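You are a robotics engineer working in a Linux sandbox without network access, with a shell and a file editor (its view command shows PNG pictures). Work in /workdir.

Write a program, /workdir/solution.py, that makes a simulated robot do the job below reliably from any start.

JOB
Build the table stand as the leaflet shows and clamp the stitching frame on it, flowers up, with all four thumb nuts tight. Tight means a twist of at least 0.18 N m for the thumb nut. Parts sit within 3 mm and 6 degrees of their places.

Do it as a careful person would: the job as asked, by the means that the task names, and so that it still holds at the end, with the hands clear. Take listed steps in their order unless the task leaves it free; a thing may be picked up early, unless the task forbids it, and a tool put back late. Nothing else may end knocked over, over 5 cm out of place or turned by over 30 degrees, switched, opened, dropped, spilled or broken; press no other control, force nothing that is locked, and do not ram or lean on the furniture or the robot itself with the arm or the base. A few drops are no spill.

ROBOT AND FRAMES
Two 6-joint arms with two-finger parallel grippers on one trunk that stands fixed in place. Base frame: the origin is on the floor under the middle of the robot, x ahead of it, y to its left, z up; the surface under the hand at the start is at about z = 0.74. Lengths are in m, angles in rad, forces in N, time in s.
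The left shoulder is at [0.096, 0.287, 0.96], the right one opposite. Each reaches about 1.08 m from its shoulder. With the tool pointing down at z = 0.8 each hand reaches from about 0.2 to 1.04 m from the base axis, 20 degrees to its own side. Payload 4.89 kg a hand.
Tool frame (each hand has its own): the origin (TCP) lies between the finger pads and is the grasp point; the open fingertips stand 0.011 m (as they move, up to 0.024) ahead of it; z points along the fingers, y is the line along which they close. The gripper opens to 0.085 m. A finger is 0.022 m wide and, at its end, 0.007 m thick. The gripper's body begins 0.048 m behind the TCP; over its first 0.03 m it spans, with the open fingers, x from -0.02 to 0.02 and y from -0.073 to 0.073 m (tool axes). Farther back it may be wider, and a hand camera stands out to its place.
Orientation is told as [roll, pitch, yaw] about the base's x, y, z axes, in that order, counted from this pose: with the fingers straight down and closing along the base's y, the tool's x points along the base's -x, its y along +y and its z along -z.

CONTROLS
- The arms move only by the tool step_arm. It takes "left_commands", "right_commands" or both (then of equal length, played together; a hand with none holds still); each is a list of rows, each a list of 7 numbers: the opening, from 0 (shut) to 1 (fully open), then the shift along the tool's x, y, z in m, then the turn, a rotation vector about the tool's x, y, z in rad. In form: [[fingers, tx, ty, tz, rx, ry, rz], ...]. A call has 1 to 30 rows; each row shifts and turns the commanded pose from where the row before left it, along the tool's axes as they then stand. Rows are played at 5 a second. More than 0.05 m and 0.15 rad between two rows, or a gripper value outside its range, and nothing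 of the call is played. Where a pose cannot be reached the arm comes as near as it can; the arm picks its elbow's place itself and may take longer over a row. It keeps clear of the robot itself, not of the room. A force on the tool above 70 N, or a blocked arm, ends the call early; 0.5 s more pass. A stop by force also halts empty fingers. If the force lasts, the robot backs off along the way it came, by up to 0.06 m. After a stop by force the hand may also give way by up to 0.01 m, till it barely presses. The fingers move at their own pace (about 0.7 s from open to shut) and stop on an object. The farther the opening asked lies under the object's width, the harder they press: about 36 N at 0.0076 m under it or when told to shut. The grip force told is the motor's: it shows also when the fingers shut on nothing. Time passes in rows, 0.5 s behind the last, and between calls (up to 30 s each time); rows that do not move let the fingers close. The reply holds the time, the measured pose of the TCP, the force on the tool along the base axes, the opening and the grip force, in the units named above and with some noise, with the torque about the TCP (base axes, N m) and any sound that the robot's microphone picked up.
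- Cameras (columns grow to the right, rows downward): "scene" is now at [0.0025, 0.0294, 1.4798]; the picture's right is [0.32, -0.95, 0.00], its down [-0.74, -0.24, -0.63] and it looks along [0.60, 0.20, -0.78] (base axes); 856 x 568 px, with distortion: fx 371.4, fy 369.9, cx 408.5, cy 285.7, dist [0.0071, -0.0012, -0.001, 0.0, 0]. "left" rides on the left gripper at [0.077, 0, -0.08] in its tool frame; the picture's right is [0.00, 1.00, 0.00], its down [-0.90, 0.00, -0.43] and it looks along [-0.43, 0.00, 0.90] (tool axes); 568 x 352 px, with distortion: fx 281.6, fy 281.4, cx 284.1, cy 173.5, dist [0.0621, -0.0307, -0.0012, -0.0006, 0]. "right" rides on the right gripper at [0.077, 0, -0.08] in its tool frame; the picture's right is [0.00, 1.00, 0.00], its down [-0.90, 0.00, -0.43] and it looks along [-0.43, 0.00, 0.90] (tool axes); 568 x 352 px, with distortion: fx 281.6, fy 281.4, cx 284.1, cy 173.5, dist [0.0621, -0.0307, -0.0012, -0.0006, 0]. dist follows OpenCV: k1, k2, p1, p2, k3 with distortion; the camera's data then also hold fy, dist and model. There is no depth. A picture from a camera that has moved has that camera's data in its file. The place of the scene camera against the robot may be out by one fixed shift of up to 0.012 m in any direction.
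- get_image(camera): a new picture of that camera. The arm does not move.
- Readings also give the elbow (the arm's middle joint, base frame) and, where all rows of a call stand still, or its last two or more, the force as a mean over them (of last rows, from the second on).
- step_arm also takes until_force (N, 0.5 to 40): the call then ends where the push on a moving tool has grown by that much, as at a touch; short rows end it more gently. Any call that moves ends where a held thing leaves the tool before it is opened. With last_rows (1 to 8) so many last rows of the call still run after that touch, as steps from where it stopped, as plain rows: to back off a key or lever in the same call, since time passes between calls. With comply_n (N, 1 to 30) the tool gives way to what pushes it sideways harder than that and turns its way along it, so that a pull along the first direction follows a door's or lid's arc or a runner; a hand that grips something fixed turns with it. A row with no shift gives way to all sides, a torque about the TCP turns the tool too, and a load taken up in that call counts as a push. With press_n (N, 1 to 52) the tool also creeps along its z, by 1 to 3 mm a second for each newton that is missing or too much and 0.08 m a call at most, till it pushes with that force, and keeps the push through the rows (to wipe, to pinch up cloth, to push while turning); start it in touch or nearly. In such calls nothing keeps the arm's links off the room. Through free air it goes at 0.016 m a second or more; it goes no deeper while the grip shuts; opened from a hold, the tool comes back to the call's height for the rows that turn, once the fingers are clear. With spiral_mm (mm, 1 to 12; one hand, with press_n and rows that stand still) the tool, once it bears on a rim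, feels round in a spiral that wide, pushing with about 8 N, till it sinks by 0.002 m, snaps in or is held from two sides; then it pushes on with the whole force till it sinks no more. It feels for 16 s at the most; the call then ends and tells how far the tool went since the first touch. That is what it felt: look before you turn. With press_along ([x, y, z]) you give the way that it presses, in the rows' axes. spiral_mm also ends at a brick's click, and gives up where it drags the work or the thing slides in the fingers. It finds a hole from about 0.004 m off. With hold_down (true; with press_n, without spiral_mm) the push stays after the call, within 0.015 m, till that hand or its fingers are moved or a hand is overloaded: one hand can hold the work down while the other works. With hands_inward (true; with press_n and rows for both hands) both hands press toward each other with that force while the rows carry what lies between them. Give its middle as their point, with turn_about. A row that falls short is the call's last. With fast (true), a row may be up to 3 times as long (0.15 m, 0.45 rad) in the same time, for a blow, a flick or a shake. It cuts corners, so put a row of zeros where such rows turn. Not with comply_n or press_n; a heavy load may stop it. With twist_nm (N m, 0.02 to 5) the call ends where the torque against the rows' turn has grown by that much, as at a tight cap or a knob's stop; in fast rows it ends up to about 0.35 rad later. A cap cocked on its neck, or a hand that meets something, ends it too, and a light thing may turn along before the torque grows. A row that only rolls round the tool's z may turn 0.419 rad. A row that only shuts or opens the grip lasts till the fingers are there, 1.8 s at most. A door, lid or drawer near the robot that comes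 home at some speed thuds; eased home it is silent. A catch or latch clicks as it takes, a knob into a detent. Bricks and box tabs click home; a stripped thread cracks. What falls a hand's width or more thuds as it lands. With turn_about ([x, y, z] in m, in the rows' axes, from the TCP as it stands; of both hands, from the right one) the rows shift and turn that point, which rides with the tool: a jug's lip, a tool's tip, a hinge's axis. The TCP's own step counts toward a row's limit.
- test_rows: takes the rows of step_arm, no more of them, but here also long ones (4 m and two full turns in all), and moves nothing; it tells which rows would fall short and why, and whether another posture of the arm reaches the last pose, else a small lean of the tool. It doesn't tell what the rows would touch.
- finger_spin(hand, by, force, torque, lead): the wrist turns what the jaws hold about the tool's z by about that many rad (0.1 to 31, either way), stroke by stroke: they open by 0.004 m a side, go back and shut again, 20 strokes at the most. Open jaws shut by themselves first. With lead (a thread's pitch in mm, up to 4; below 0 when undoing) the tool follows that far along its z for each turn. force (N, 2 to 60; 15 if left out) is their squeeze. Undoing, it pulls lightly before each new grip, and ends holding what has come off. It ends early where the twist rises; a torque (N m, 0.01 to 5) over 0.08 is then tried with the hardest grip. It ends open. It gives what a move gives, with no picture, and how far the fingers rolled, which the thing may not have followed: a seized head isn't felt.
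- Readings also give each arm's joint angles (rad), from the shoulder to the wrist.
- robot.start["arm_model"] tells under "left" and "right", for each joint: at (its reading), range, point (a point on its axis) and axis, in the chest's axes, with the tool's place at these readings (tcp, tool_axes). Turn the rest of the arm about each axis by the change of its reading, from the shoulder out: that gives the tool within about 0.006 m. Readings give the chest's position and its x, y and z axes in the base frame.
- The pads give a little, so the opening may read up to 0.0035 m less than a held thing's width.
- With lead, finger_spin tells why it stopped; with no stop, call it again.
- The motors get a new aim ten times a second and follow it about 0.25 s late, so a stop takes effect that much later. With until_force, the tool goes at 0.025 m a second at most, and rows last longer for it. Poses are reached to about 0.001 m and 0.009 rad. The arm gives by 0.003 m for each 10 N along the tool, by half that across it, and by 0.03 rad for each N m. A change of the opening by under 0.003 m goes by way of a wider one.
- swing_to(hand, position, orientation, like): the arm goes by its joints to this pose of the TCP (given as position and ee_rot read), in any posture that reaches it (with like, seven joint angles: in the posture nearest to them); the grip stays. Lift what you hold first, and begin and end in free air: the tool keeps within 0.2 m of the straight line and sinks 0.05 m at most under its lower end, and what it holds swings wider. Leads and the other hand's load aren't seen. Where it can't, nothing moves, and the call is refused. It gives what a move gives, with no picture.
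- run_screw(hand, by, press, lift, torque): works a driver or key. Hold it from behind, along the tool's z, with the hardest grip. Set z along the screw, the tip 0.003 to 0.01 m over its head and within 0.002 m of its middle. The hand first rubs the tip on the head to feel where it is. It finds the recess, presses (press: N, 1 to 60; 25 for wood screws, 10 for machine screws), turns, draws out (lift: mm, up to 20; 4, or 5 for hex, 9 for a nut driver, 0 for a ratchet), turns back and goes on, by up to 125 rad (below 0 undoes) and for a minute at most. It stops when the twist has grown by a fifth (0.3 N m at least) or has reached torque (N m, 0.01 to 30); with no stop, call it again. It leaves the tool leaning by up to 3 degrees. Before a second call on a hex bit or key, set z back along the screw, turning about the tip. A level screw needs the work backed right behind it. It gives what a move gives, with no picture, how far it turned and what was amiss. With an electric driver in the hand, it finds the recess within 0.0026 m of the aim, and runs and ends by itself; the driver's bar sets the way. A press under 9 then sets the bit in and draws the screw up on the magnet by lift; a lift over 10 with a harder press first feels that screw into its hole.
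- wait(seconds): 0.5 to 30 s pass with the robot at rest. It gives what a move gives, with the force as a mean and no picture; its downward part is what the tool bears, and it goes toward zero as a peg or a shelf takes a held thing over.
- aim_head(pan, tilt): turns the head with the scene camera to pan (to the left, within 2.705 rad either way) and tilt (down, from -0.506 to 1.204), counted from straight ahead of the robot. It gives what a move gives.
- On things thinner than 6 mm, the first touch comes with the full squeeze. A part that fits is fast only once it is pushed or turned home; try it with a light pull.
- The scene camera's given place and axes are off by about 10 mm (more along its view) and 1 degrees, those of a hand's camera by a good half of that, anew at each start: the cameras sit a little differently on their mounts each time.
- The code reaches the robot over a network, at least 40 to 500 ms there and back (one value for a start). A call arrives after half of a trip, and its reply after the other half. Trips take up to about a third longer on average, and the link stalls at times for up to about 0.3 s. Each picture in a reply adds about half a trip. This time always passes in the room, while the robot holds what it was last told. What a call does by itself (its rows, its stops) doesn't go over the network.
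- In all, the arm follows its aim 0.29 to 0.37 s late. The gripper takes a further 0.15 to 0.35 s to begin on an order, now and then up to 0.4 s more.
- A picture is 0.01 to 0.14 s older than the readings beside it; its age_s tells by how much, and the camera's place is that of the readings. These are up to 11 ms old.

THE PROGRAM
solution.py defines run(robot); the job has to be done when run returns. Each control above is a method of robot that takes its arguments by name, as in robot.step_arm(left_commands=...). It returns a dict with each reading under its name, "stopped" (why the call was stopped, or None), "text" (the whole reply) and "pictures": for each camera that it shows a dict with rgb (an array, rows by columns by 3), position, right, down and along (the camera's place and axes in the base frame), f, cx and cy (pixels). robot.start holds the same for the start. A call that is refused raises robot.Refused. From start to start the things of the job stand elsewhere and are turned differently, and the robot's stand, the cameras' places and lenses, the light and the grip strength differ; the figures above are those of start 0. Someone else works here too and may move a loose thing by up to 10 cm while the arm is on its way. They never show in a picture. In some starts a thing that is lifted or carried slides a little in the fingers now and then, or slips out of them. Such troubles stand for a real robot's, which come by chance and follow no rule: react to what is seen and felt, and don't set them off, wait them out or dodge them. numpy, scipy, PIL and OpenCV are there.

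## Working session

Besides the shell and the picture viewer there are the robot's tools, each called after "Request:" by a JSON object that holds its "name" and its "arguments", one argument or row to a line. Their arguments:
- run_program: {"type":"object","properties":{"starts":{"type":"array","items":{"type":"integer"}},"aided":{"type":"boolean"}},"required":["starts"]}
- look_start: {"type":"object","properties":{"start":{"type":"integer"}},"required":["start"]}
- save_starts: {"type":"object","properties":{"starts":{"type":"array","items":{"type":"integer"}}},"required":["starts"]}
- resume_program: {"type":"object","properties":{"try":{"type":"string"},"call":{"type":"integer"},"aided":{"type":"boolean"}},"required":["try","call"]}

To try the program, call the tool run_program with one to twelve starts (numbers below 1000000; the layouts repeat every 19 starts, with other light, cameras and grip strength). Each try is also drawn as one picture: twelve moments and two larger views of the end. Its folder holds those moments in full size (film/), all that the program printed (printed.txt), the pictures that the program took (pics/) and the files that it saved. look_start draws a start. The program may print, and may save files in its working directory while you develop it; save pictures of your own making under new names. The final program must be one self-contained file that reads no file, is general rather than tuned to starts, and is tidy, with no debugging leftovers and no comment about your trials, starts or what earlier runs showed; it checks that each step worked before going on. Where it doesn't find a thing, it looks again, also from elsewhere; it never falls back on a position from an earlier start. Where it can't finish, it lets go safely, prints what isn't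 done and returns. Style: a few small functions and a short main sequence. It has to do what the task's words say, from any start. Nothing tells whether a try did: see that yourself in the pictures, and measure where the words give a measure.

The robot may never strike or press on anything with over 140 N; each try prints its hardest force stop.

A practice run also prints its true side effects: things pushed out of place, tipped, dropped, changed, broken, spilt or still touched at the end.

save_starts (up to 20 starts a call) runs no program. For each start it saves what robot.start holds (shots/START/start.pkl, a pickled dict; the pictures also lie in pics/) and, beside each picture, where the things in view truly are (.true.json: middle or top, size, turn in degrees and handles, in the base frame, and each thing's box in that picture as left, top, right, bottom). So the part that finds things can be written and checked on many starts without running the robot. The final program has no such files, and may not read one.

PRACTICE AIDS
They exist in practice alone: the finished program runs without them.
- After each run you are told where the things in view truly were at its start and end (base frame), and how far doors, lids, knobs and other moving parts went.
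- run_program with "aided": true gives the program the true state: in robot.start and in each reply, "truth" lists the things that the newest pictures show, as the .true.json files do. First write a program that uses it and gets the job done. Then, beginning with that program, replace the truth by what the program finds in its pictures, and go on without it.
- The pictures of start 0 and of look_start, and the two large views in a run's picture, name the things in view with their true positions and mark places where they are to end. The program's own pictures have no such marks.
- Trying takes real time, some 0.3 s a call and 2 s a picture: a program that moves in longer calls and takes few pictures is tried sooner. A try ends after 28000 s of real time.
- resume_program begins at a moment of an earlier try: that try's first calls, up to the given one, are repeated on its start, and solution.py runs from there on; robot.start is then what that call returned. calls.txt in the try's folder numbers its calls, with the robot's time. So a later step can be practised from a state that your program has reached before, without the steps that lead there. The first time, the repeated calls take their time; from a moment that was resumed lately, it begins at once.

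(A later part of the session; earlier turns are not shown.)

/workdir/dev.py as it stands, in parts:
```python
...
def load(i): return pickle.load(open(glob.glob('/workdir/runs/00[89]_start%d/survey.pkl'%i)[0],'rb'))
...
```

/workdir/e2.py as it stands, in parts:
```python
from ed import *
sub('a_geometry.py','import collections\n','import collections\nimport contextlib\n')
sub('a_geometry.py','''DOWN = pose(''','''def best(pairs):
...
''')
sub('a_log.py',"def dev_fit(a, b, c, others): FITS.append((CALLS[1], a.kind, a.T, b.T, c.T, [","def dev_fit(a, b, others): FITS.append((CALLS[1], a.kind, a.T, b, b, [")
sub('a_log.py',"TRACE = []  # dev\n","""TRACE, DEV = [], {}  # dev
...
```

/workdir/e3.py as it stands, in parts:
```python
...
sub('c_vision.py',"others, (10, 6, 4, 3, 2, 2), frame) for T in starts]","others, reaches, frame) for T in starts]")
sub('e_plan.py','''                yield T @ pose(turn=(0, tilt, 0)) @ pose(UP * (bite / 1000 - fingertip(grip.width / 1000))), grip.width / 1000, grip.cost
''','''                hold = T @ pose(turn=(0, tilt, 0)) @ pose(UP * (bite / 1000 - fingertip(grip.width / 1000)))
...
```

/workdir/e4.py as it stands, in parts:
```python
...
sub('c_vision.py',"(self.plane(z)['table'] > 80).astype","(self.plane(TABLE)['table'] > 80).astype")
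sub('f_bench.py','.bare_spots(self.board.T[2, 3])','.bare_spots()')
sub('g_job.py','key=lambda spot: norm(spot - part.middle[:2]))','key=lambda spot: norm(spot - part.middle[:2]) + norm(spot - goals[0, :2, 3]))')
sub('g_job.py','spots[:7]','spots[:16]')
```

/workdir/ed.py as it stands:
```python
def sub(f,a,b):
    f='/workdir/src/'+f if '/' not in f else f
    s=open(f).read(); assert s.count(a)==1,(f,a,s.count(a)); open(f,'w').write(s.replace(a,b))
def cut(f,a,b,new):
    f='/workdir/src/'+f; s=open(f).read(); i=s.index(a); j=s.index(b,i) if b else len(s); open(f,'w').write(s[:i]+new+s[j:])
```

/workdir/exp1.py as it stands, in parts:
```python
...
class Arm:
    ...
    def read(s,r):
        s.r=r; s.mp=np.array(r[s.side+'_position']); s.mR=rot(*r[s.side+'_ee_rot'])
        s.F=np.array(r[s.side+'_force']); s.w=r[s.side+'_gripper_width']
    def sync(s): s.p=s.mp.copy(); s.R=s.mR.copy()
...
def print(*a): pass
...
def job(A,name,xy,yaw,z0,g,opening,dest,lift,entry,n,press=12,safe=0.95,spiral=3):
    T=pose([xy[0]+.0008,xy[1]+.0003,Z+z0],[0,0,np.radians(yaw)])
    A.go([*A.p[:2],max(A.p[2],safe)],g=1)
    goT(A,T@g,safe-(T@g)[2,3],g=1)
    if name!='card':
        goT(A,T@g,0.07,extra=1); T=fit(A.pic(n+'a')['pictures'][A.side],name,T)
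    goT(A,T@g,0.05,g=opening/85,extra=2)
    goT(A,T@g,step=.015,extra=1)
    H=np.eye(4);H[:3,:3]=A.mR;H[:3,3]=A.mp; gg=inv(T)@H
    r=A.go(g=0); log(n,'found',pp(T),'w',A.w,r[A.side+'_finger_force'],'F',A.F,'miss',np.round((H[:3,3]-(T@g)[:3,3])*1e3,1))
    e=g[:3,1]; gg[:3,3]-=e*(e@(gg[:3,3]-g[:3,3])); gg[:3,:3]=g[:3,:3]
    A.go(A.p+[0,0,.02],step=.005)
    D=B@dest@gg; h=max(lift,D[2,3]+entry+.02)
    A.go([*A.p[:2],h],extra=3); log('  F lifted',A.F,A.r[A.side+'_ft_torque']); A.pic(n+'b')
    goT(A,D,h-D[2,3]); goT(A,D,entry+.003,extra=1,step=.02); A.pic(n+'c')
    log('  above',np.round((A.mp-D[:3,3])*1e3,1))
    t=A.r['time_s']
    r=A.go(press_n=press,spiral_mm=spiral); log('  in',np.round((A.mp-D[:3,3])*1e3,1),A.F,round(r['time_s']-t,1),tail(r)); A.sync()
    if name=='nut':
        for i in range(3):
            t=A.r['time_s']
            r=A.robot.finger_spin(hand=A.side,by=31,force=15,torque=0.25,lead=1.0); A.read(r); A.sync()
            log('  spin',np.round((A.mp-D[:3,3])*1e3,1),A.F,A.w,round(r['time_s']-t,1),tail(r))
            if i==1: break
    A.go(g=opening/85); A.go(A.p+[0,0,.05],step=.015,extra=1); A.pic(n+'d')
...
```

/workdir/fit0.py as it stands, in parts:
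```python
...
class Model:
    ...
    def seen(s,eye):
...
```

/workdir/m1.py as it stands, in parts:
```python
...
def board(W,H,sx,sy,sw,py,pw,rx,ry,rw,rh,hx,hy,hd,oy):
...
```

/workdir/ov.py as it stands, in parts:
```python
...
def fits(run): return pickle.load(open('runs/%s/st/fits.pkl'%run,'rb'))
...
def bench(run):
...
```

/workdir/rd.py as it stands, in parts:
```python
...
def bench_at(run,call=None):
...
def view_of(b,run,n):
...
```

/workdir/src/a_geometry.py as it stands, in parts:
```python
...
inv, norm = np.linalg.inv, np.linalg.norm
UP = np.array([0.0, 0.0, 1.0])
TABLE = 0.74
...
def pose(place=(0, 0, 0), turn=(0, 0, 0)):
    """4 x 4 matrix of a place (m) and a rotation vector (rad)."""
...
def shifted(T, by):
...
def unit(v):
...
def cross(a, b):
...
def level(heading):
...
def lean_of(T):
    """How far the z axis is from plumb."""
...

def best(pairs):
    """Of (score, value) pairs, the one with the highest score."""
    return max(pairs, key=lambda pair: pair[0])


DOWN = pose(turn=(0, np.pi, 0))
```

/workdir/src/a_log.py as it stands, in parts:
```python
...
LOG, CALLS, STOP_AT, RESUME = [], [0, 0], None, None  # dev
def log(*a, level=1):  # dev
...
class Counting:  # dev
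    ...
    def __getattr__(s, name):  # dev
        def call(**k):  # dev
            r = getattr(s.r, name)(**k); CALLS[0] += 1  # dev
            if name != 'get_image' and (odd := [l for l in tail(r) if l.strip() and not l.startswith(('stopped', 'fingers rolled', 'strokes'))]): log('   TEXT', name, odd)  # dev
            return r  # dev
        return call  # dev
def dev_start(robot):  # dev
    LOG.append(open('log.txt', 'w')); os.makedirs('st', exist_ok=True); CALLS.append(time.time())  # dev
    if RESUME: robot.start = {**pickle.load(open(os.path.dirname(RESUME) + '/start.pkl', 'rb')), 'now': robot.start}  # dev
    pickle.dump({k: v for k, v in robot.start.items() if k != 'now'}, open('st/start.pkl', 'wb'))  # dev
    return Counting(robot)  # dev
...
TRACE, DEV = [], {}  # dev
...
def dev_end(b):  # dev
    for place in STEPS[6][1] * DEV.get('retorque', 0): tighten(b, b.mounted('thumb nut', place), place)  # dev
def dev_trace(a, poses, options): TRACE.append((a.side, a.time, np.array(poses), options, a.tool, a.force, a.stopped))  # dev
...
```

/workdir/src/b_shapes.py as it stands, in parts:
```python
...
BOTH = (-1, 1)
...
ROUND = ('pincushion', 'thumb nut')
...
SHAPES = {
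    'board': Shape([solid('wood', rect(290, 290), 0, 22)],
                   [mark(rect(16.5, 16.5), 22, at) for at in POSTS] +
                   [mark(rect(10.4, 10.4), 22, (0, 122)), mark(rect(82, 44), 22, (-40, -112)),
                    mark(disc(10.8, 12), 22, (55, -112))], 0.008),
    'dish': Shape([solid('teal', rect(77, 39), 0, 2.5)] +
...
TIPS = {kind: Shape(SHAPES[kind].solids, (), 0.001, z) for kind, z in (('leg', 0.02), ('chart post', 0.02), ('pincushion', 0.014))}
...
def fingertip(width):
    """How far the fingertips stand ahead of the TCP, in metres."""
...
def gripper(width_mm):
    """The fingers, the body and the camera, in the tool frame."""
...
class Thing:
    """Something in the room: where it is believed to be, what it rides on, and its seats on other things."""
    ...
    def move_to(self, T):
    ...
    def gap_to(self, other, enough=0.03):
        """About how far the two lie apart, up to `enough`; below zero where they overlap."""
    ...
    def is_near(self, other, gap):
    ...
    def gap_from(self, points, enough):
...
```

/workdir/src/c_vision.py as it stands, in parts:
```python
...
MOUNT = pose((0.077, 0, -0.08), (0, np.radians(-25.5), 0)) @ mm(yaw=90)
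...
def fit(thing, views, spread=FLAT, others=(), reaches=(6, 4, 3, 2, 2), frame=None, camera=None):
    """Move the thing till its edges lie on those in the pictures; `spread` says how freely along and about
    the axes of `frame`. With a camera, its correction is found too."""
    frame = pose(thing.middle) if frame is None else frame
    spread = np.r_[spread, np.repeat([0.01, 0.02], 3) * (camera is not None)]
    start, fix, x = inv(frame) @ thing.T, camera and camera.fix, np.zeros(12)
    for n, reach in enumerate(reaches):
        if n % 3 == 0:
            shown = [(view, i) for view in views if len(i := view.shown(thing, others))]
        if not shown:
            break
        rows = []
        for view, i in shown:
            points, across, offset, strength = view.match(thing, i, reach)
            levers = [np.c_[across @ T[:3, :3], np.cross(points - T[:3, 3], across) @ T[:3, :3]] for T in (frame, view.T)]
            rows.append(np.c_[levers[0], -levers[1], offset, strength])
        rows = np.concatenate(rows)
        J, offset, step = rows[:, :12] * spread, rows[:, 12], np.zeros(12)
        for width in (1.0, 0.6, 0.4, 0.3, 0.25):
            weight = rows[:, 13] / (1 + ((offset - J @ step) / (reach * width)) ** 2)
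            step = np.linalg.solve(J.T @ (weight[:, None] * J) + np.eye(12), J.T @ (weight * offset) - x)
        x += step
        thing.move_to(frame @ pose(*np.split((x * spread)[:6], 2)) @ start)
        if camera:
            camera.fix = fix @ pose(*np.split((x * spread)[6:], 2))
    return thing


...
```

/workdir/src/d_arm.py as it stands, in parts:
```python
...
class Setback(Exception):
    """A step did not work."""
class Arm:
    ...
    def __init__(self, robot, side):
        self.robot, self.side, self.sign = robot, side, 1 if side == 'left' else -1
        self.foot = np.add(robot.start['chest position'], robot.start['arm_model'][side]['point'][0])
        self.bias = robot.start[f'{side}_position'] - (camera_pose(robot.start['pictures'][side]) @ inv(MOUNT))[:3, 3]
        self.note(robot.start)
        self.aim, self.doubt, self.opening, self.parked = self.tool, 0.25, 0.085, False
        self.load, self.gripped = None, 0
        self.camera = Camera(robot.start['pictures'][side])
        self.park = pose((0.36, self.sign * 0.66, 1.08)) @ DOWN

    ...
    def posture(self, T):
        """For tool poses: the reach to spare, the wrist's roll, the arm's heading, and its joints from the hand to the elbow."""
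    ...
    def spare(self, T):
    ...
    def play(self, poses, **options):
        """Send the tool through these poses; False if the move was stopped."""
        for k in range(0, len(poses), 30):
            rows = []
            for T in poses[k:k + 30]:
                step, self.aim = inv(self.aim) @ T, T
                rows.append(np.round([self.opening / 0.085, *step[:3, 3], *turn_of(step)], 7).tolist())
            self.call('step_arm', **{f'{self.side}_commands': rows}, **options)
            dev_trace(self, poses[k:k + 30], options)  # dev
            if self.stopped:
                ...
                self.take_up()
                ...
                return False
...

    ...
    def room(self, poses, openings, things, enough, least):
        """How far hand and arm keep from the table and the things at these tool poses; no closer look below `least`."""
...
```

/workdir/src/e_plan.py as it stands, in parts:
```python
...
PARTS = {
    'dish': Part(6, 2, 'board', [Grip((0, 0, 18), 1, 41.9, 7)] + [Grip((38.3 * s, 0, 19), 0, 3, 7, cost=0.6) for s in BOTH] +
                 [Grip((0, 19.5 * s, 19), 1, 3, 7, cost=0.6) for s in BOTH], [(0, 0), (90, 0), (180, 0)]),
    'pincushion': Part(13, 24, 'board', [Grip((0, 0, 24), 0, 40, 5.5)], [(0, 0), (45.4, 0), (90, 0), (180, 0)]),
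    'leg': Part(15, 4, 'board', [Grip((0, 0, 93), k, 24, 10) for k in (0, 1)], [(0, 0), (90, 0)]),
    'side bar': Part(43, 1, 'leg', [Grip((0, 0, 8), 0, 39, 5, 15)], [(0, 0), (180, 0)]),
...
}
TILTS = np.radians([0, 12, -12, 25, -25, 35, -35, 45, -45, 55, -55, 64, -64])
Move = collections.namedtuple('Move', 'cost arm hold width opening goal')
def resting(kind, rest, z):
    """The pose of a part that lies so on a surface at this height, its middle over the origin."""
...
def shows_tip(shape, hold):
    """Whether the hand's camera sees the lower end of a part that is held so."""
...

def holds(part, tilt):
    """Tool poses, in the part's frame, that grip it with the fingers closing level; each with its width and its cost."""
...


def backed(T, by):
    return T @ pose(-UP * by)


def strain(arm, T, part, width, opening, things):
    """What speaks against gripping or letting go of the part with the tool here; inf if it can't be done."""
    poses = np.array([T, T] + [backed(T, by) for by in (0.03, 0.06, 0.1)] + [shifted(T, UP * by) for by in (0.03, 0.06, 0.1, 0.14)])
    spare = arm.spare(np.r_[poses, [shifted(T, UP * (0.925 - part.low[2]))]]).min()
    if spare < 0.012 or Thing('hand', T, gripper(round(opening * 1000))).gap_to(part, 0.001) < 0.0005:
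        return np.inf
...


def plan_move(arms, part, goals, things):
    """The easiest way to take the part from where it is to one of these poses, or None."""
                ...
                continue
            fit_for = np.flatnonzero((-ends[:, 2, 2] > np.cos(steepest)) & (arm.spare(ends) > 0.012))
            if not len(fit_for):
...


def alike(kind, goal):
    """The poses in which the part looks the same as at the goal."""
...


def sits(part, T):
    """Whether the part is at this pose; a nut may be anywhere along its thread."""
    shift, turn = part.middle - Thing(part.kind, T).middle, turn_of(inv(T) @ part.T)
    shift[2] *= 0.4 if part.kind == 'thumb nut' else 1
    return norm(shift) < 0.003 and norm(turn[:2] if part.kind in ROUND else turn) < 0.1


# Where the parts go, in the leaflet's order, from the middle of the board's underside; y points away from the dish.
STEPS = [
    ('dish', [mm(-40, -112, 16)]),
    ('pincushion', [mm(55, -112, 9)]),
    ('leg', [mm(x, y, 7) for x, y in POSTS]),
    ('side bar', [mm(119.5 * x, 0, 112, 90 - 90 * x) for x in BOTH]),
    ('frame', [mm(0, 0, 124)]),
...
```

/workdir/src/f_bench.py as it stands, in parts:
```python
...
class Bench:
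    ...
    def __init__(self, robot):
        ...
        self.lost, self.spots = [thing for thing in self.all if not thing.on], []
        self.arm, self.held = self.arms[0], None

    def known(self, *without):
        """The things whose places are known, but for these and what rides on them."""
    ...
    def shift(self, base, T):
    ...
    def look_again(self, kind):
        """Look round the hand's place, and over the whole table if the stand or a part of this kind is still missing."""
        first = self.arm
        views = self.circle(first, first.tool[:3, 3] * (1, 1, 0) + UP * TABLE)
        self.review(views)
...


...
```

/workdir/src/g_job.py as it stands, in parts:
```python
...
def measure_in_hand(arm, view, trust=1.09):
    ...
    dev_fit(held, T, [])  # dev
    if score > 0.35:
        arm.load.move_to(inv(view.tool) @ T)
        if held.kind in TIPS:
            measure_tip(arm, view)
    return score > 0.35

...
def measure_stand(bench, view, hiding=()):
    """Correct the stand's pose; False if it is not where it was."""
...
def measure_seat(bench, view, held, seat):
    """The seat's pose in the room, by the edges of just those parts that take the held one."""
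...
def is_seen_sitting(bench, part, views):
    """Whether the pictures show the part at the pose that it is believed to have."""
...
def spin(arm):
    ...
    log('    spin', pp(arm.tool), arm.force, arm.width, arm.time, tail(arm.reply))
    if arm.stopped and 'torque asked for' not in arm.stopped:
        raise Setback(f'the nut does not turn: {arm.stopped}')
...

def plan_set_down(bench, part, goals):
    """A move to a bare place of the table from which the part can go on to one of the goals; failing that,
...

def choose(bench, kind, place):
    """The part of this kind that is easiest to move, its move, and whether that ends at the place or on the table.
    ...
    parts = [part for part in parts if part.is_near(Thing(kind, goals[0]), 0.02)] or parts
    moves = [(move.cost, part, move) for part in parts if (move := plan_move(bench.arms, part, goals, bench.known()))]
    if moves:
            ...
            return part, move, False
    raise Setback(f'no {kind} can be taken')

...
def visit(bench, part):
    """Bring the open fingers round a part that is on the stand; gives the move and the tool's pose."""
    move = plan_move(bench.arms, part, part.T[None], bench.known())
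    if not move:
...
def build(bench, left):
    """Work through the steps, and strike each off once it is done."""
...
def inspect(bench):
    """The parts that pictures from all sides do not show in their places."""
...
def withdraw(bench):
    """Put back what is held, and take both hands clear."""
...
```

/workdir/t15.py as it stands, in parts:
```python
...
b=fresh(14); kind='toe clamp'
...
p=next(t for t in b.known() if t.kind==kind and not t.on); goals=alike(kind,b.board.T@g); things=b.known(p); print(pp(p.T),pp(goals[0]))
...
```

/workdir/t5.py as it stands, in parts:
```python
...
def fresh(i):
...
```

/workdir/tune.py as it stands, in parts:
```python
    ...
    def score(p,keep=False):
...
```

```bash
cd /workdir && export OMP_NUM_THREADS=1 OPENBLAS_NUM_THREADS=1; sed -i '/^spots=/,$d' t15.py; cat >> t15.py <<'E'
for arm in b.arms:
  for t in TILTS[:7]:
    row=[]
    for h,w,c in list(holds(p,t))[::1 if t==0 else 2]:
        T=p.T@h; poses=np.array([T,T]+[backed(T,by) for by in (.03,.06,.1)]+[shifted(T,UP*by) for by in (.03,.06,.1,.14)])
        sp=arm.spare(poses).min(); sp2=arm.spare(shifted(T,UP*(.925-p.low[2]))[None])[0]
        g=sorted((arm.room(poses,[w]+[w+.009]*4+[w]*4,[o],.01,-1),o.kind) for o in things if o.is_near(p,.3))[0]
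        if sp>-.01: row.append('w%d sp%d,%d %s%d'%(w*1000,sp*1000,sp2*1000,g[1][-4:],g[0]*1000))
    print(arm.side,round(np.degrees(t)),' | '.join(row))
E
python t15.py
```

```text
[856.3, 5.8, 739.2, 0.0, 0.0, -121.8] [562.2, 385.6, 867.2, 0.0, 0.0, 89.4]
left 0 w24 sp-1,-13 post-7 | w24 sp-1,-13 oard5 | w46 sp6,-5 post-1 | w46 sp6,-5 post-1
left 12 w24 sp44,43 post-5 | w46 sp0,-11 post3 | w46 sp10,-1 post-7
left -12 w24 sp54,43 post-13 | w46 sp10,-1 post-7 | w46 sp0,-11 post3
left 25 w24 sp44,44 post-26 | w46 sp-8,-19 flet6 | w46 sp13,2 post-9
left -25 w24 sp112,102 post-26 | w46 sp13,2 post-9 | w46 sp-8,-19 flet1
left 35 w24 sp39,39 post-41 | w46 sp14,5 post-8
left -35 w24 sp150,142 post-41 | w46 sp14,5 post-8
right 0 w24 sp-2,-14 post-7 | w24 sp-2,-14 oard5 | w46 sp1,-10 post-1 | w46 sp1,-10 post-1
right 12 w24 sp26,14 post-5 | w46 sp50,38 post-7
right -12 w24 sp26,14 post-13 | w46 sp50,38 post-7
right 25 w24 sp54,44 post-26 | w46 sp100,89 post-9
right -25 w24 sp54,44 post-26 | w46 sp100,89 post-9
right 35 w24 sp72,64 post-41 | w46 sp134,125 post-8
right -35 w24 sp72,64 post-41 | w46 sp134,125 post-8
```

```bash
cd /workdir && export OMP_NUM_THREADS=1 OPENBLAS_NUM_THREADS=1; cat > e5.py <<'E'
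from ed import *
sub('e_plan.py',"TILTS = np.radians([0, 12,","TILTS = np.radians([0, 6, -6, 12,")
sub('e_plan.py',"-12, 25, -25,","-12, 18, -18, 25, -25,")
sub('e_plan.py','''    spare = arm.spare(np.r_[poses, [shifted(T, UP * (0.925 - part.low[2]))]]).min()
    if spare < 0.012 or''','''    spare = min(arm.spare(poses[:6]).min(), arm.spare(shifted(T, UP * (0.925 - part.low[2]))) + 0.02)
    if spare < 0.008 or''')
sub('e_plan.py',"(arm.spare(ends) > 0.012)","(arm.spare(ends) > 0.008)")
cut('g_job.py','def plan_set_down','def choose','''def relays(bench, part, goals):
    """Moves that lay the part on a bare place of the table, no less upright than it is, the shortest ways first."""
    things = bench.known(part)
    spots = [spot for spot in bench.spots if all(thing.gap_from(np.array([[*spot, TABLE]]), 0.05) > 0.045 for thing in things)]
    spots.sort(key=lambda spot: norm(spot - part.middle[:2]) + norm(spot - goals[0, :2, 3]))
    for rest, spot in itertools.product(PARTS[part.kind].rests, spots[:14]):
        lying = resting(part.kind, rest, bench.board.T[2, 3])
        for yaws in np.radians([[0, 30], [60, 90], [120, 150]]) if lying[2, 2] > part.T[2, 2] - 0.3 else ():
            stops = [pose((*spot, 0), UP * yaw) @ lying for yaw in (*yaws, *yaws + np.pi)]
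            stops = [alike(part.kind, T) for T in stops if all(Thing(part.kind, T).gap_to(thing) > 0.01 for thing in things)]
            if stops and (move := plan_move(bench.arms, part, np.concatenate(stops), things)):
                yield move


def plan_set_down(bench, part, goals):
    """The best move to the table from which the part can go on to one of the goals; failing that,
    one that leaves it more nearly upright; or None."""
    options = []
    for move in itertools.islice(relays(bench, part, goals), 12):
        if onward := plan_move(bench.arms, Thing(part.kind, move.goal), goals, bench.known(part)):
            options.append((-move.cost - 1.5 * onward.cost, move))
            if onward.cost < 0.6:
                break
        elif move.goal[2, 2] > part.T[2, 2] + 0.3:
            options.append((-10 - move.cost, move))
    return best(options + [(-np.inf, None)])[1]


''')
E
python e5.py; (python t5.py 14 1 13 5 0 2 3 4 6 > v/a.txt 2>&1 ) & python t5.py 7 8 9 10 11 12 15 16 17 18 > v/b.txt 2>&1; wait; cat v/a.txt v/b.txt
```

```text
Still running in the background as job /tmp/bash_jobs.1000/4e78b8776692 (pid 4922).
```

```bash
cd /workdir; cat v/a.txt v/b.txt
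```

```text
14 dish L0.7 pinc R1.0/6,6 leg bar fram clam L1.2/24,25 nut post card t 30
1 dish pinc via(L1.4/35,55 89) R1.4/64,26 leg bar fram clam L1.1/12,12 nut post card t 299
13 dish L0.7 pinc R1.3/24,24 leg R0.7/17,17 bar fram clam L1.0/12,12 via(L1.4/12,12 0) L0.6 nut post L0.9/17,17 card L1.1/34,34 t 36
5 dish L0.7 pinc leg bar via(L0.6 0) L0.3 fram clam L0.9/17,18 nut post card t 25
0 dish pinc leg bar fram clam nut post card t 19
7 dish L0.7 pinc L0.9/24,25 leg bar fram clam nut post card t 29
8 dish pinc R0.7 leg bar fram clam nut post card t 25
9 dish L0.7 pinc L0.8 leg bar fram clam nut post card t 23
10 dish pinc R0.9 leg bar fram clam nut post card L0.9/17,18 t 27
11 dish L0.7 pinc R0.7 leg bar fram clam nut post card t 29
12 dish pinc leg bar fram clam L1.0/17,18 nut post L0.7/12,12 card t 28
15 dish pinc L1.0/24,25 leg bar fram clam nut post card t 33
16 dish pinc L0.7 leg bar fram clam R0.7 nut post card t 24
17 dish L0.7 pinc leg bar fram clam L1.2/24,25 nut post card t 25
18 dish pinc L1.5/54,35 leg bar fram clam nut NONE post card t 21
```

```bash
cd /workdir && kill -- -$(cat /tmp/bash_jobs.1000/4e78b8776692/pid); export OMP_NUM_THREADS=1 OPENBLAS_NUM_THREADS=1; cat > e6.py <<'E'
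from ed import *
cut('e_plan.py','def holds(part','def backed','''@functools.lru_cache(100)
def holds(kind, down, tilt):
    """Tool poses, in the part's frame, that grip it with the fingers closing level; each with its width and its cost."""
    down, found = np.array(down), []
    for grip in PARTS[kind].grips:
        axes = [np.eye(3)[grip.axis]]
        if kind in ROUND:
            first = np.arctan2(down[0], -down[1])
            axes = [level(first + a) for a in np.arange(12 if abs(down[2]) > 0.95 else 1) * np.pi / 12]
        for y in (sign * axis for axis in axes for sign in BOTH if abs(axis @ down) < 0.2):
            z = unit(down - y * (down @ y))
            nearest = np.eye(3)[np.argmax(abs(z))] * np.sign(z[np.argmax(abs(z))])
            z = nearest if nearest @ z > 0.97 else z
            T = pose((grip.point + np.cross(y, z) * grip.offset) / 1000)
            T[:3, :3] = np.c_[np.cross(y, z), y, z]
            for bite in {grip.bite, grip.bite - 7 * abs(np.sin(tilt))}:
                hold = T @ pose(turn=(0, tilt, 0)) @ pose(UP * (bite / 1000 - fingertip(grip.width / 1000)))
                found.append((hold, grip.width / 1000, grip.cost + 0.5 * (kind in TIPS and not shows_tip(SHAPES[kind], hold))))
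    return found


''')
cut('e_plan.py','def plan_move','def alike','''class Planner:
    """Finds grips and moves among things that stay where they are."""

    def __init__(self, arms, things):
        self.arms, self.things, self.strains = arms, things, {}

    def strain(self, arm, T, kind, at, width, opening):
        """What speaks against gripping or letting go of a part at a pose with the tool at T; inf if it can't be done."""
        key = arm.side, opening, *np.round(T, 3).ravel()
        if key not in self.strains:
            part, self.strains[key] = Thing(kind, at), np.inf
            poses = np.array([T, T] + [backed(T, by) for by in (0.03, 0.06, 0.1)] + [shifted(T, UP * by) for by in (0.03, 0.06, 0.1, 0.14)])
            spare = min(arm.spare(poses[:6]).min(), arm.spare(shifted(T, UP * (0.925 - part.low[2]))) + 0.02)
            if spare > 0.008 and Thing('hand', T, gripper(round(opening * 1000))).gap_to(part, 0.001) > 0.0005:
                near = [thing for thing in self.things if thing.is_near(part, 0.3)]
                gap = arm.room(poses, [width] + [opening] * 4 + [width] * 4, near, 0.01, 0.0015)
                if gap > 0.0015:
                    self.strains[key] = 0.6 * (1 - gap / 0.01) ** 2 + 10 * max(0, 0.05 - spare) + 0.8 * lean_of(T)
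        return self.strains[key]

    def move(self, kind, start, goals):
        """The easiest way to take a part from this pose to one of the goals, or None."""
        easiest, bound = None, np.inf
        steepest = 0.03 if kind == 'thumb nut' and goals[0, 2, 3] > TABLE + 0.1 else 1.15
        for tilt, arm in itertools.product(TILTS, self.arms):
            ways = holds(kind, tuple(-start[2, :3]), tilt)
            for hold, width, cost in sorted(ways, key=lambda way: (start @ way[0])[:3, 0] @ (arm.foot - start[:3, 3]) > 0):
                ends, cost = goals @ hold, cost + 0.1 * (arm.sign < 0)
                least = np.where(-ends[:, 2, 2] > np.cos(steepest), 0.8 * lean_of(ends), np.inf)
                if cost + 0.8 * lean_of(start @ hold) + least.min() >= bound:
                    continue
                narrow = self.strain(arm, start @ hold, kind, start, width, width + 0.009)
                if cost + narrow + least.min() >= bound:
                    continue
                pick, opening = min((narrow + 0.15, width + 0.009),
                                    (self.strain(arm, start @ hold, kind, start, width, width + 0.018), width + 0.018))
                spare, roll = arm.posture(ends)[:2]
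                for k in np.argsort(abs(roll)):
                    if spare[k] > 0.008 and cost + pick + least[k] < bound:
                        total = cost + pick + self.strain(arm, ends[k], kind, goals[k], width, width + 0.008)
                        if total < bound:
                            easiest, bound = Move(total, arm, hold, width, opening, goals[k]), total - 0.04
        return easiest

    def relays(self, part, spots, height):
        """Moves that lay the part at one of these spots of the table, no less upright than it is."""
        spots = [spot for spot in spots if all(thing.gap_from(np.array([[*spot, height]]), 0.05) > 0.045 for thing in self.things)]
        for rest, spot in itertools.product(PARTS[part.kind].rests, spots[:14]):
            lying = resting(part.kind, rest, height)
            for yaws in np.radians([[0, 30], [60, 90], [120, 150]]) if lying[2, 2] > part.T[2, 2] - 0.3 else ():
                stops = [Thing(part.kind, pose((*spot, 0), UP * yaw) @ lying) for yaw in (*yaws, *yaws + np.pi)]
                stops = [alike(part.kind, stop.T) for stop in stops if all(stop.gap_to(thing) > 0.01 for thing in self.things)]
                if stops and (move := self.move(part.kind, part.T, np.concatenate(stops))):
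                    yield move

    def relay(self, part, goals, spots, height):
        """The best move to the table from which the part can go on to one of the goals; failing that,
        one that leaves it more nearly upright; or None."""
        options = [(-np.inf, None)]
        spots = sorted(spots, key=lambda spot: norm(spot - part.middle[:2]) + norm(spot - goals[0, :2, 3]))
        for move in itertools.islice(self.relays(part, spots, height), 12):
            if onward := self.move(part.kind, move.goal, goals):
                options.append((-move.cost - 1.5 * onward.cost, move))
                if onward.cost < 0.6:
                    break
            elif move.goal[2, 2] > part.T[2, 2] + 0.3:
                options.append((-10 - move.cost, move))
        return best(options)[1]


''')
cut('e_plan.py','def strain(arm','class Planner','')
s=open('/workdir/src/e_plan.py').read(); i=s.index('def alike'); j=s.index('# Where the parts go'); blk=s[i:j]; s=s[:i]+s[j:]; s=s.replace('class Planner:',blk+'class Planner:'); open('/workdir/src/e_plan.py','w').write(s)
cut('g_job.py','def relays','def choose','')
cut('g_job.py','    moves = [(move.cost, part','    raise Setback(f\'no {kind} can','''    planners = {part: Planner(bench.arms, bench.known(part)) for part in parts}
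    moves = [(-move.cost, part, move) for part in parts if (move := planners[part].move(kind, part.T, goals))]
    if moves:
        return *best(moves)[1:], True
    for part in parts:
        if move := planners[part].relay(part, goals, bench.spots, bench.board.T[2, 3]):
            return part, move, False
''')
sub('g_job.py',"plan_move(bench.arms, part, part.T[None], bench.known())","Planner(bench.arms, bench.known(part)).move(part.kind, part.T, part.T[None])")
sub('a_geometry.py','''def best(pairs):
    """Of (score, value) pairs, the one with the highest score."""
    return max(pairs, key=lambda pair: pair[0])''','''def best(entries):
    """Of tuples that begin with a score, the one with the highest."""
    return max(entries, key=lambda entry: entry[0])''')
E
python e6.py; (timeout 280 python t5.py 14 1 13 5 0 > v/a.txt 2>&1 ) & timeout 280 python t5.py 3 4 6 2 > v/b.txt 2>&1; wait; cat v/a.txt v/b.txt
```

```text
14 dish L0.7 pinc R1.0/6,6 leg bar fram clam L1.2/24,25 nut post card t 13
1 dish pinc via(L1.4/35,55 89) R1.4/64,26 leg bar fram clam L1.1/12,12 nut post card t 35
13 dish L0.7 pinc R1.3/24,24 leg R0.7/17,17 bar fram clam L1.0/12,12 via(L1.4/12,12 0) L0.6 nut post L0.9/17,17 card L1.1/34,34 t 28
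5 dish L0.7 pinc leg bar via(L0.6 0) L0.3 fram clam L0.9/17,18 nut post card t 18
0 dish pinc leg bar fram clam nut post card t 13
3 dish pinc L0.8 leg bar fram clam nut post card t 15
4 dish pinc leg bar fram clam R0.8 nut post card t 12
6 dish pinc R0.8 leg bar fram clam L0.8/12,12 nut post card t 13
2 dish pinc leg bar fram clam nut NONE post card t 33
```

```bash
cd /workdir && export OMP_NUM_THREADS=1 OPENBLAS_NUM_THREADS=1; cat > t18.py <<'E'
# smoke test: kinematic mock robot, pictures replayed at random (scores forced)
from t5 import *
import dev
dev.LOG.append(open('v/mock.txt','w')); dev.dev_save=lambda *a:0; dev.dev_fit=lambda *a:0; dev.dev_view=lambda *a:0; dev.dev_restore=lambda b:True
i=int(sys.argv[1]); b=fresh(i); o,s=load(i); rng=np.random.default_rng(0)
class Mock:
    Refused=KeyError; n=0
    def __init__(m): m.T={a.side:a.tool.copy() for a in b.arms}; m.w={'left':.085,'right':.085}
    def rep(m,stopped=None):
        r={'stopped':stopped,'time_s':0,'text':''}
        for a in b.arms:
            T=m.T[a.side]; r.update({a.side+'_position':T[:3,3]+a.bias,a.side+'_ee_rot':Rotation.from_matrix((T@inv(DOWN))[:3,:3]).as_euler('xyz'),a.side+'_force':[0,0,0.],a.side+'_ft_torque':[0,0,0.],a.side+'_gripper_width':m.w[a.side]})
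        return r
    def step_arm(m,**k):
        side='left' if 'left_commands' in k else 'right'
        for r in k[side+'_commands']:
            assert norm(r[1:4])<.05 and norm(r[4:])<.15 and 0<=r[0]<=1,r
            m.T[side]=m.T[side]@pose(r[1:4],r[4:]); m.w[side]=max(r[0]*.085,0 if r[0] else G[0])
        return m.rep()
    def wait(m,**k): return m.rep()
    def finger_spin(m,hand,**k): m.n+=1; m.w[hand]=.038; return m.rep('torque asked for' if m.n%3==0 else None)
    def get_image(m,camera):
        p=dict(next(p for t,side,p,_ in o if side==camera)); C=m.T[camera]@MOUNT
        p.update(position=C[:3,3],right=C[:3,0],down=C[:3,1],along=C[:3,2]); return {'pictures':{camera:p}}
m=Mock(); G=[0]
for a in b.arms: a.robot=m
g0=dev.grip
def g(part,move): G[0]=move.width; g0(part,move)
dev.grip=g
l0=dev.likeness; dev.likeness=lambda *a:(l0(*a),.1 if rng.random()<float(sys.argv[2]) else .8)[1]
f0=dev.fit
def f(t,*a,**k): T=t.T; f0(t,*a,**k); t.move_to(T); return t
dev.fit=f
dev.DEV['retorque']=1
left=[kind for kind,places in STEPS for _ in places]; t0=time.time()
try: build(b,left); left=inspect(b)
except Setback as e: print('stop',e)
withdraw(b); print(left,time.time()-t0)
E
(timeout 500 python t18.py 0 0 2>&1 | tail -8); grep -c . v/mock.txt; grep "SETBACK" v/mock.txt | head; python -m pyflakes --version
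```

```text
[] 44.49519753456116
541
python3.13: No module named pyflakes
```

```bash
cd /workdir && export OMP_NUM_THREADS=1 OPENBLAS_NUM_THREADS=1; (timeout 560 python t18.py 7 0.004 2>&1 | tail -8) ; grep "SETBACK\|recall\|search" v/mock.txt | cut -c1-150 | head -20
```

```text
[] 71.27594876289368
```

```bash
cd /workdir && export OMP_NUM_THREADS=1 OPENBLAS_NUM_THREADS=1; cat > t19.py <<'E'
# replay stand / seat / placed measurements on run 012 pictures
from ov import *
import dev,re
for s in sys.argv[1:]:
    run='012_start'+s; line=[]; pic=call=None; ev=[]
    for l in open('runs/%s/log.txt'%run):
        if l.startswith('      pic'): pic,call=int(l.split()[1]),int(l.split()[3])
        if l.startswith('  stand'): ev.append(('H',pic,call))
        if l.startswith('  placed'): ev.append(('P',pic+1,call))
    F={f[0]:f for f in fits(run)}; calls=sorted(int(f[-8:-4]) for f in glob.glob('runs/%s/st/[0-9]*.pkl'%run)); seen=set()
    for tag,n,call in ev:
        if n not in F: continue
        f=F[n]; after=[c for c in calls if c>call]
        if not after or (tag,after[0]) in seen: continue
        seen.add((tag,after[0])); b=bench_at('runs/'+run,after[0]); b0=bench_at('runs/'+run,call); v=view_of(b,'runs/'+run,n)
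        new=[t for t,t0 in zip(b.all,b0.all) if t.on is b.board and t0.on is not b0.board]
        if not new: continue
        part=new[0]; out=[]; dev.log=lambda *a,**k:out.append(a); dev.dev_fit=lambda *a:0
        if tag=='H':
            seat=inv(b.board.T)@part.T; part.on=None; b.held=part; held=Thing(f[1],f[3]); measure_stand(b,v,[held]); measure_seat(b,v,held,seat)
            line.append('| %s st%d(%.1f,%.1f) seat%d/%d(%.1f,%.1f)'%(f[1].split()[-1][:4],100*out[0][1],*out[0][3][:2],100*out[1][1],out[1][2],*out[1][3][:2]))
        else:
            ok=is_seen_sitting(b,part,[v]); a=out[0]; line.append('P%d/%d'%(100*a[5],100*a[6])+('' if ok else ' BAD%s'%a[3]))
    print(s,*line)
E
python t19.py 0 3 8
```

```text
0 | dish st77(-0.0,-0.0) seat82/91(0.1,-0.0) P81/80 | pinc st61(-0.1,0.1) seat65/251(1.0,0.1) P84/84 | leg st84(0.0,-0.0) seat87/140(-0.0,0.0) P81/81 | leg st84(0.0,0.0) seat87/136(0.0,-0.0) P78/79 | leg st77(-0.0,-0.0) seat69/325(-0.0,-0.1) P87/87 | leg st73(-0.0,0.0) seat75/259(0.0,-0.1) P80/79 | bar st84(-0.1,-0.1) seat0/0(0.0,-0.0) P83/83 | bar st79(0.1,-0.1) seat0/0(-0.0,0.0) P85/85 | fram st64(0.8,-0.1) seat59/35(0.0,0.1) P80/80 | clam st74(-0.1,0.0) seat0/0(-0.0,0.0) P62/63 | clam st76(0.3,0.1) seat0/0(0.0,0.0) P61/62 | clam st74(0.1,-0.0) seat80/76(-0.1,-0.1) P62/63 | clam st70(0.1,0.0) seat82/72(0.1,-0.1) P60/61 | nut st77(0.1,0.1) seat43/18(-0.1,-0.0) P78/77 | nut st74(-0.4,0.3) seat17/9(-0.0,0.0) P76/78 | nut st70(0.2,-0.0) seat76/90(-0.0,0.1) P73/75 | nut st71(0.2,0.0) seat71/86(0.0,0.0) P72/70 | post st59(0.5,-0.1) seat72/63(0.0,-0.0) P80/80 | card st66(-0.5,-0.2) seat79/117(0.1,0.1) P76/85 BAD[1.8, -2.8, 0.0, 0.0, 0.0, -0.1]
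3 | dish st67(0.0,-0.0) seat72/65(0.1,-0.0) P78/81 | pinc st59(0.5,0.3) seat67/240(-0.1,-0.0) P84/84 | leg st79(0.0,0.0) seat81/130(0.0,0.0) P85/86 | leg st80(0.0,0.0) seat84/125(0.0,-0.0) P77/76 | leg st66(-0.0,-0.1) seat70/243(-0.1,0.1) P86/86 | leg st67(0.0,-0.1) seat76/273(-0.1,-0.2) P82/83 | bar st72(-0.0,0.1) seat0/0(-0.0,0.0) P81/75 | bar st71(0.0,0.1) seat0/0(-0.0,0.0) P86/88 | fram st64(0.6,0.1) seat62/33(0.4,0.3) P79/83 | clam st65(-0.7,-0.7) seat0/0(0.0,-0.0) P62/51 | clam st51(-0.2,-1.0) seat65/84(-0.1,-0.1) P57/49 | clam st64(0.2,0.2) seat83/70(-0.3,-0.1) P53/69 | clam st60(-0.4,0.3) seat0/0(0.0,0.0) P57/60 | nut st70(-0.1,0.1) seat51/18(-0.0,0.1) P75/76 | nut st75(-0.1,0.5) seat41/13(-0.2,-0.0) P79/79 | nut st65(0.1,0.1) seat80/72(0.1,0.0) P73/69 | nut st57(0.4,0.5) seat67/80(-0.1,-0.2) P77/76 | post st47(-0.3,0.4) seat80/58(0.0,-0.3) P86/87
8 | dish st81(-0.0,-0.0) seat83/103(0.0,-0.0) P82/81 | pinc st74(-0.0,0.0) seat77/309(0.0,0.0) P83/84 | leg st79(0.0,-0.0) seat82/135(-0.1,-0.0) P78/79 | leg st78(0.1,-0.3) seat81/137(-0.0,0.0) P80/80 | leg st70(-0.1,-0.0) seat64/270(0.1,0.1) P80/81 | leg st71(-0.0,-0.0) seat84/157(-0.2,-0.1) P82/82 | bar st74(0.0,-0.3) seat0/0(0.0,-0.0) P83/81 | bar st75(0.1,-0.2) seat0/0(-0.0,0.0) P83/84 | fram st70(-0.1,-0.0) seat70/32(0.1,0.0) P84/85 | clam st71(0.4,0.1) seat0/0(0.0,-0.0) P64/64 | clam st74(0.4,0.2) seat0/0(0.0,0.0) P62/62 | clam st76(0.6,-0.0) seat0/0(-0.0,0.0) P59/59 | clam st57(-0.1,0.3) seat82/74(0.1,0.1) P60/59 | nut st70(0.1,0.0) seat55/35(-0.0,0.0) P65/66 | nut st77(0.1,0.2) seat25/13(-0.1,-0.0) P72/71 | nut st65(0.2,0.1) seat62/100(0.1,-0.1) P72/73 | nut st67(0.1,0.1) seat83/63(-0.2,-0.0) P78/79 | post st39(0.1,-0.7) seat81/66(0.1,-0.6) P88/89
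```

```bash
cd /workdir && export OMP_NUM_THREADS=1 OPENBLAS_NUM_THREADS=1; cat > e7.py <<'E'
from ed import *
sub('e_plan.py',"""a nut may be anywhere along its thread.""","""a nut may be anywhere along its thread, and a card leans.""")
sub('e_plan.py',"""    shift[2] *= 0.4 if part.kind == 'thumb nut' else 1
""","""    shift *= {'thumb nut': (1, 1, 0.4), 'card': 0.6}.get(part.kind, 1)
""")
sub('f_bench.py',"self.arm, self.held = self.arms[0], None","self.arm, self.held, self.just_reviewed = self.arms[0], None, False")
sub('f_bench.py',"""        first = self.arm
""","""        first, self.just_reviewed = self.arm, True
""")
sub('g_job.py','''    if score > 0.35:
        bench.shift(bench.board, stand.T)
    return score > 0.35
''','''    if score > 0.33:
        bench.shift(bench.board, stand.T)
    trusted, bench.just_reviewed = bench.just_reviewed and bench.board not in bench.lost, False
    return score > 0.33 or trusted
''')
sub('a_log.py',"r = getattr(s.r, name)(**k); CALLS[0] += 1  # dev","r = getattr(s.r, name)(**k); CALLS[0] += 1  # dev\n            if r.get('time_s', 0) > DEV.get('cap', 2600): raise RuntimeError('cap')  # dev")
sub('a_log.py',"def dev_start(robot):  # dev\n","def dev_start(robot):  # dev\n    DEV.update(DEV.get(int(os.getcwd().split('start')[-1].split('_')[0]) if 'start' in os.getcwd() else -1, {}))  # dev\n")
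E
python e7.py; python build.py "dev={'cap':2100,14:{'retorque':1},19:{'offset':2.2,'pecks':1},26:{'offset':1.6},23:{'drop':{'leg':(-.09,0,.03),'toe clamp':(0,0,.05)}},25:{'drop':{'side bar':(0,0,.05),'dish':(0,0,.05),'thumb nut':(0,0,.05)}},28:{'drop':{'pincushion':(0,0,.03),'frame':(0,0,.03),'chart post':(0,0,0)}}}"
```

```text
1514 lines
```

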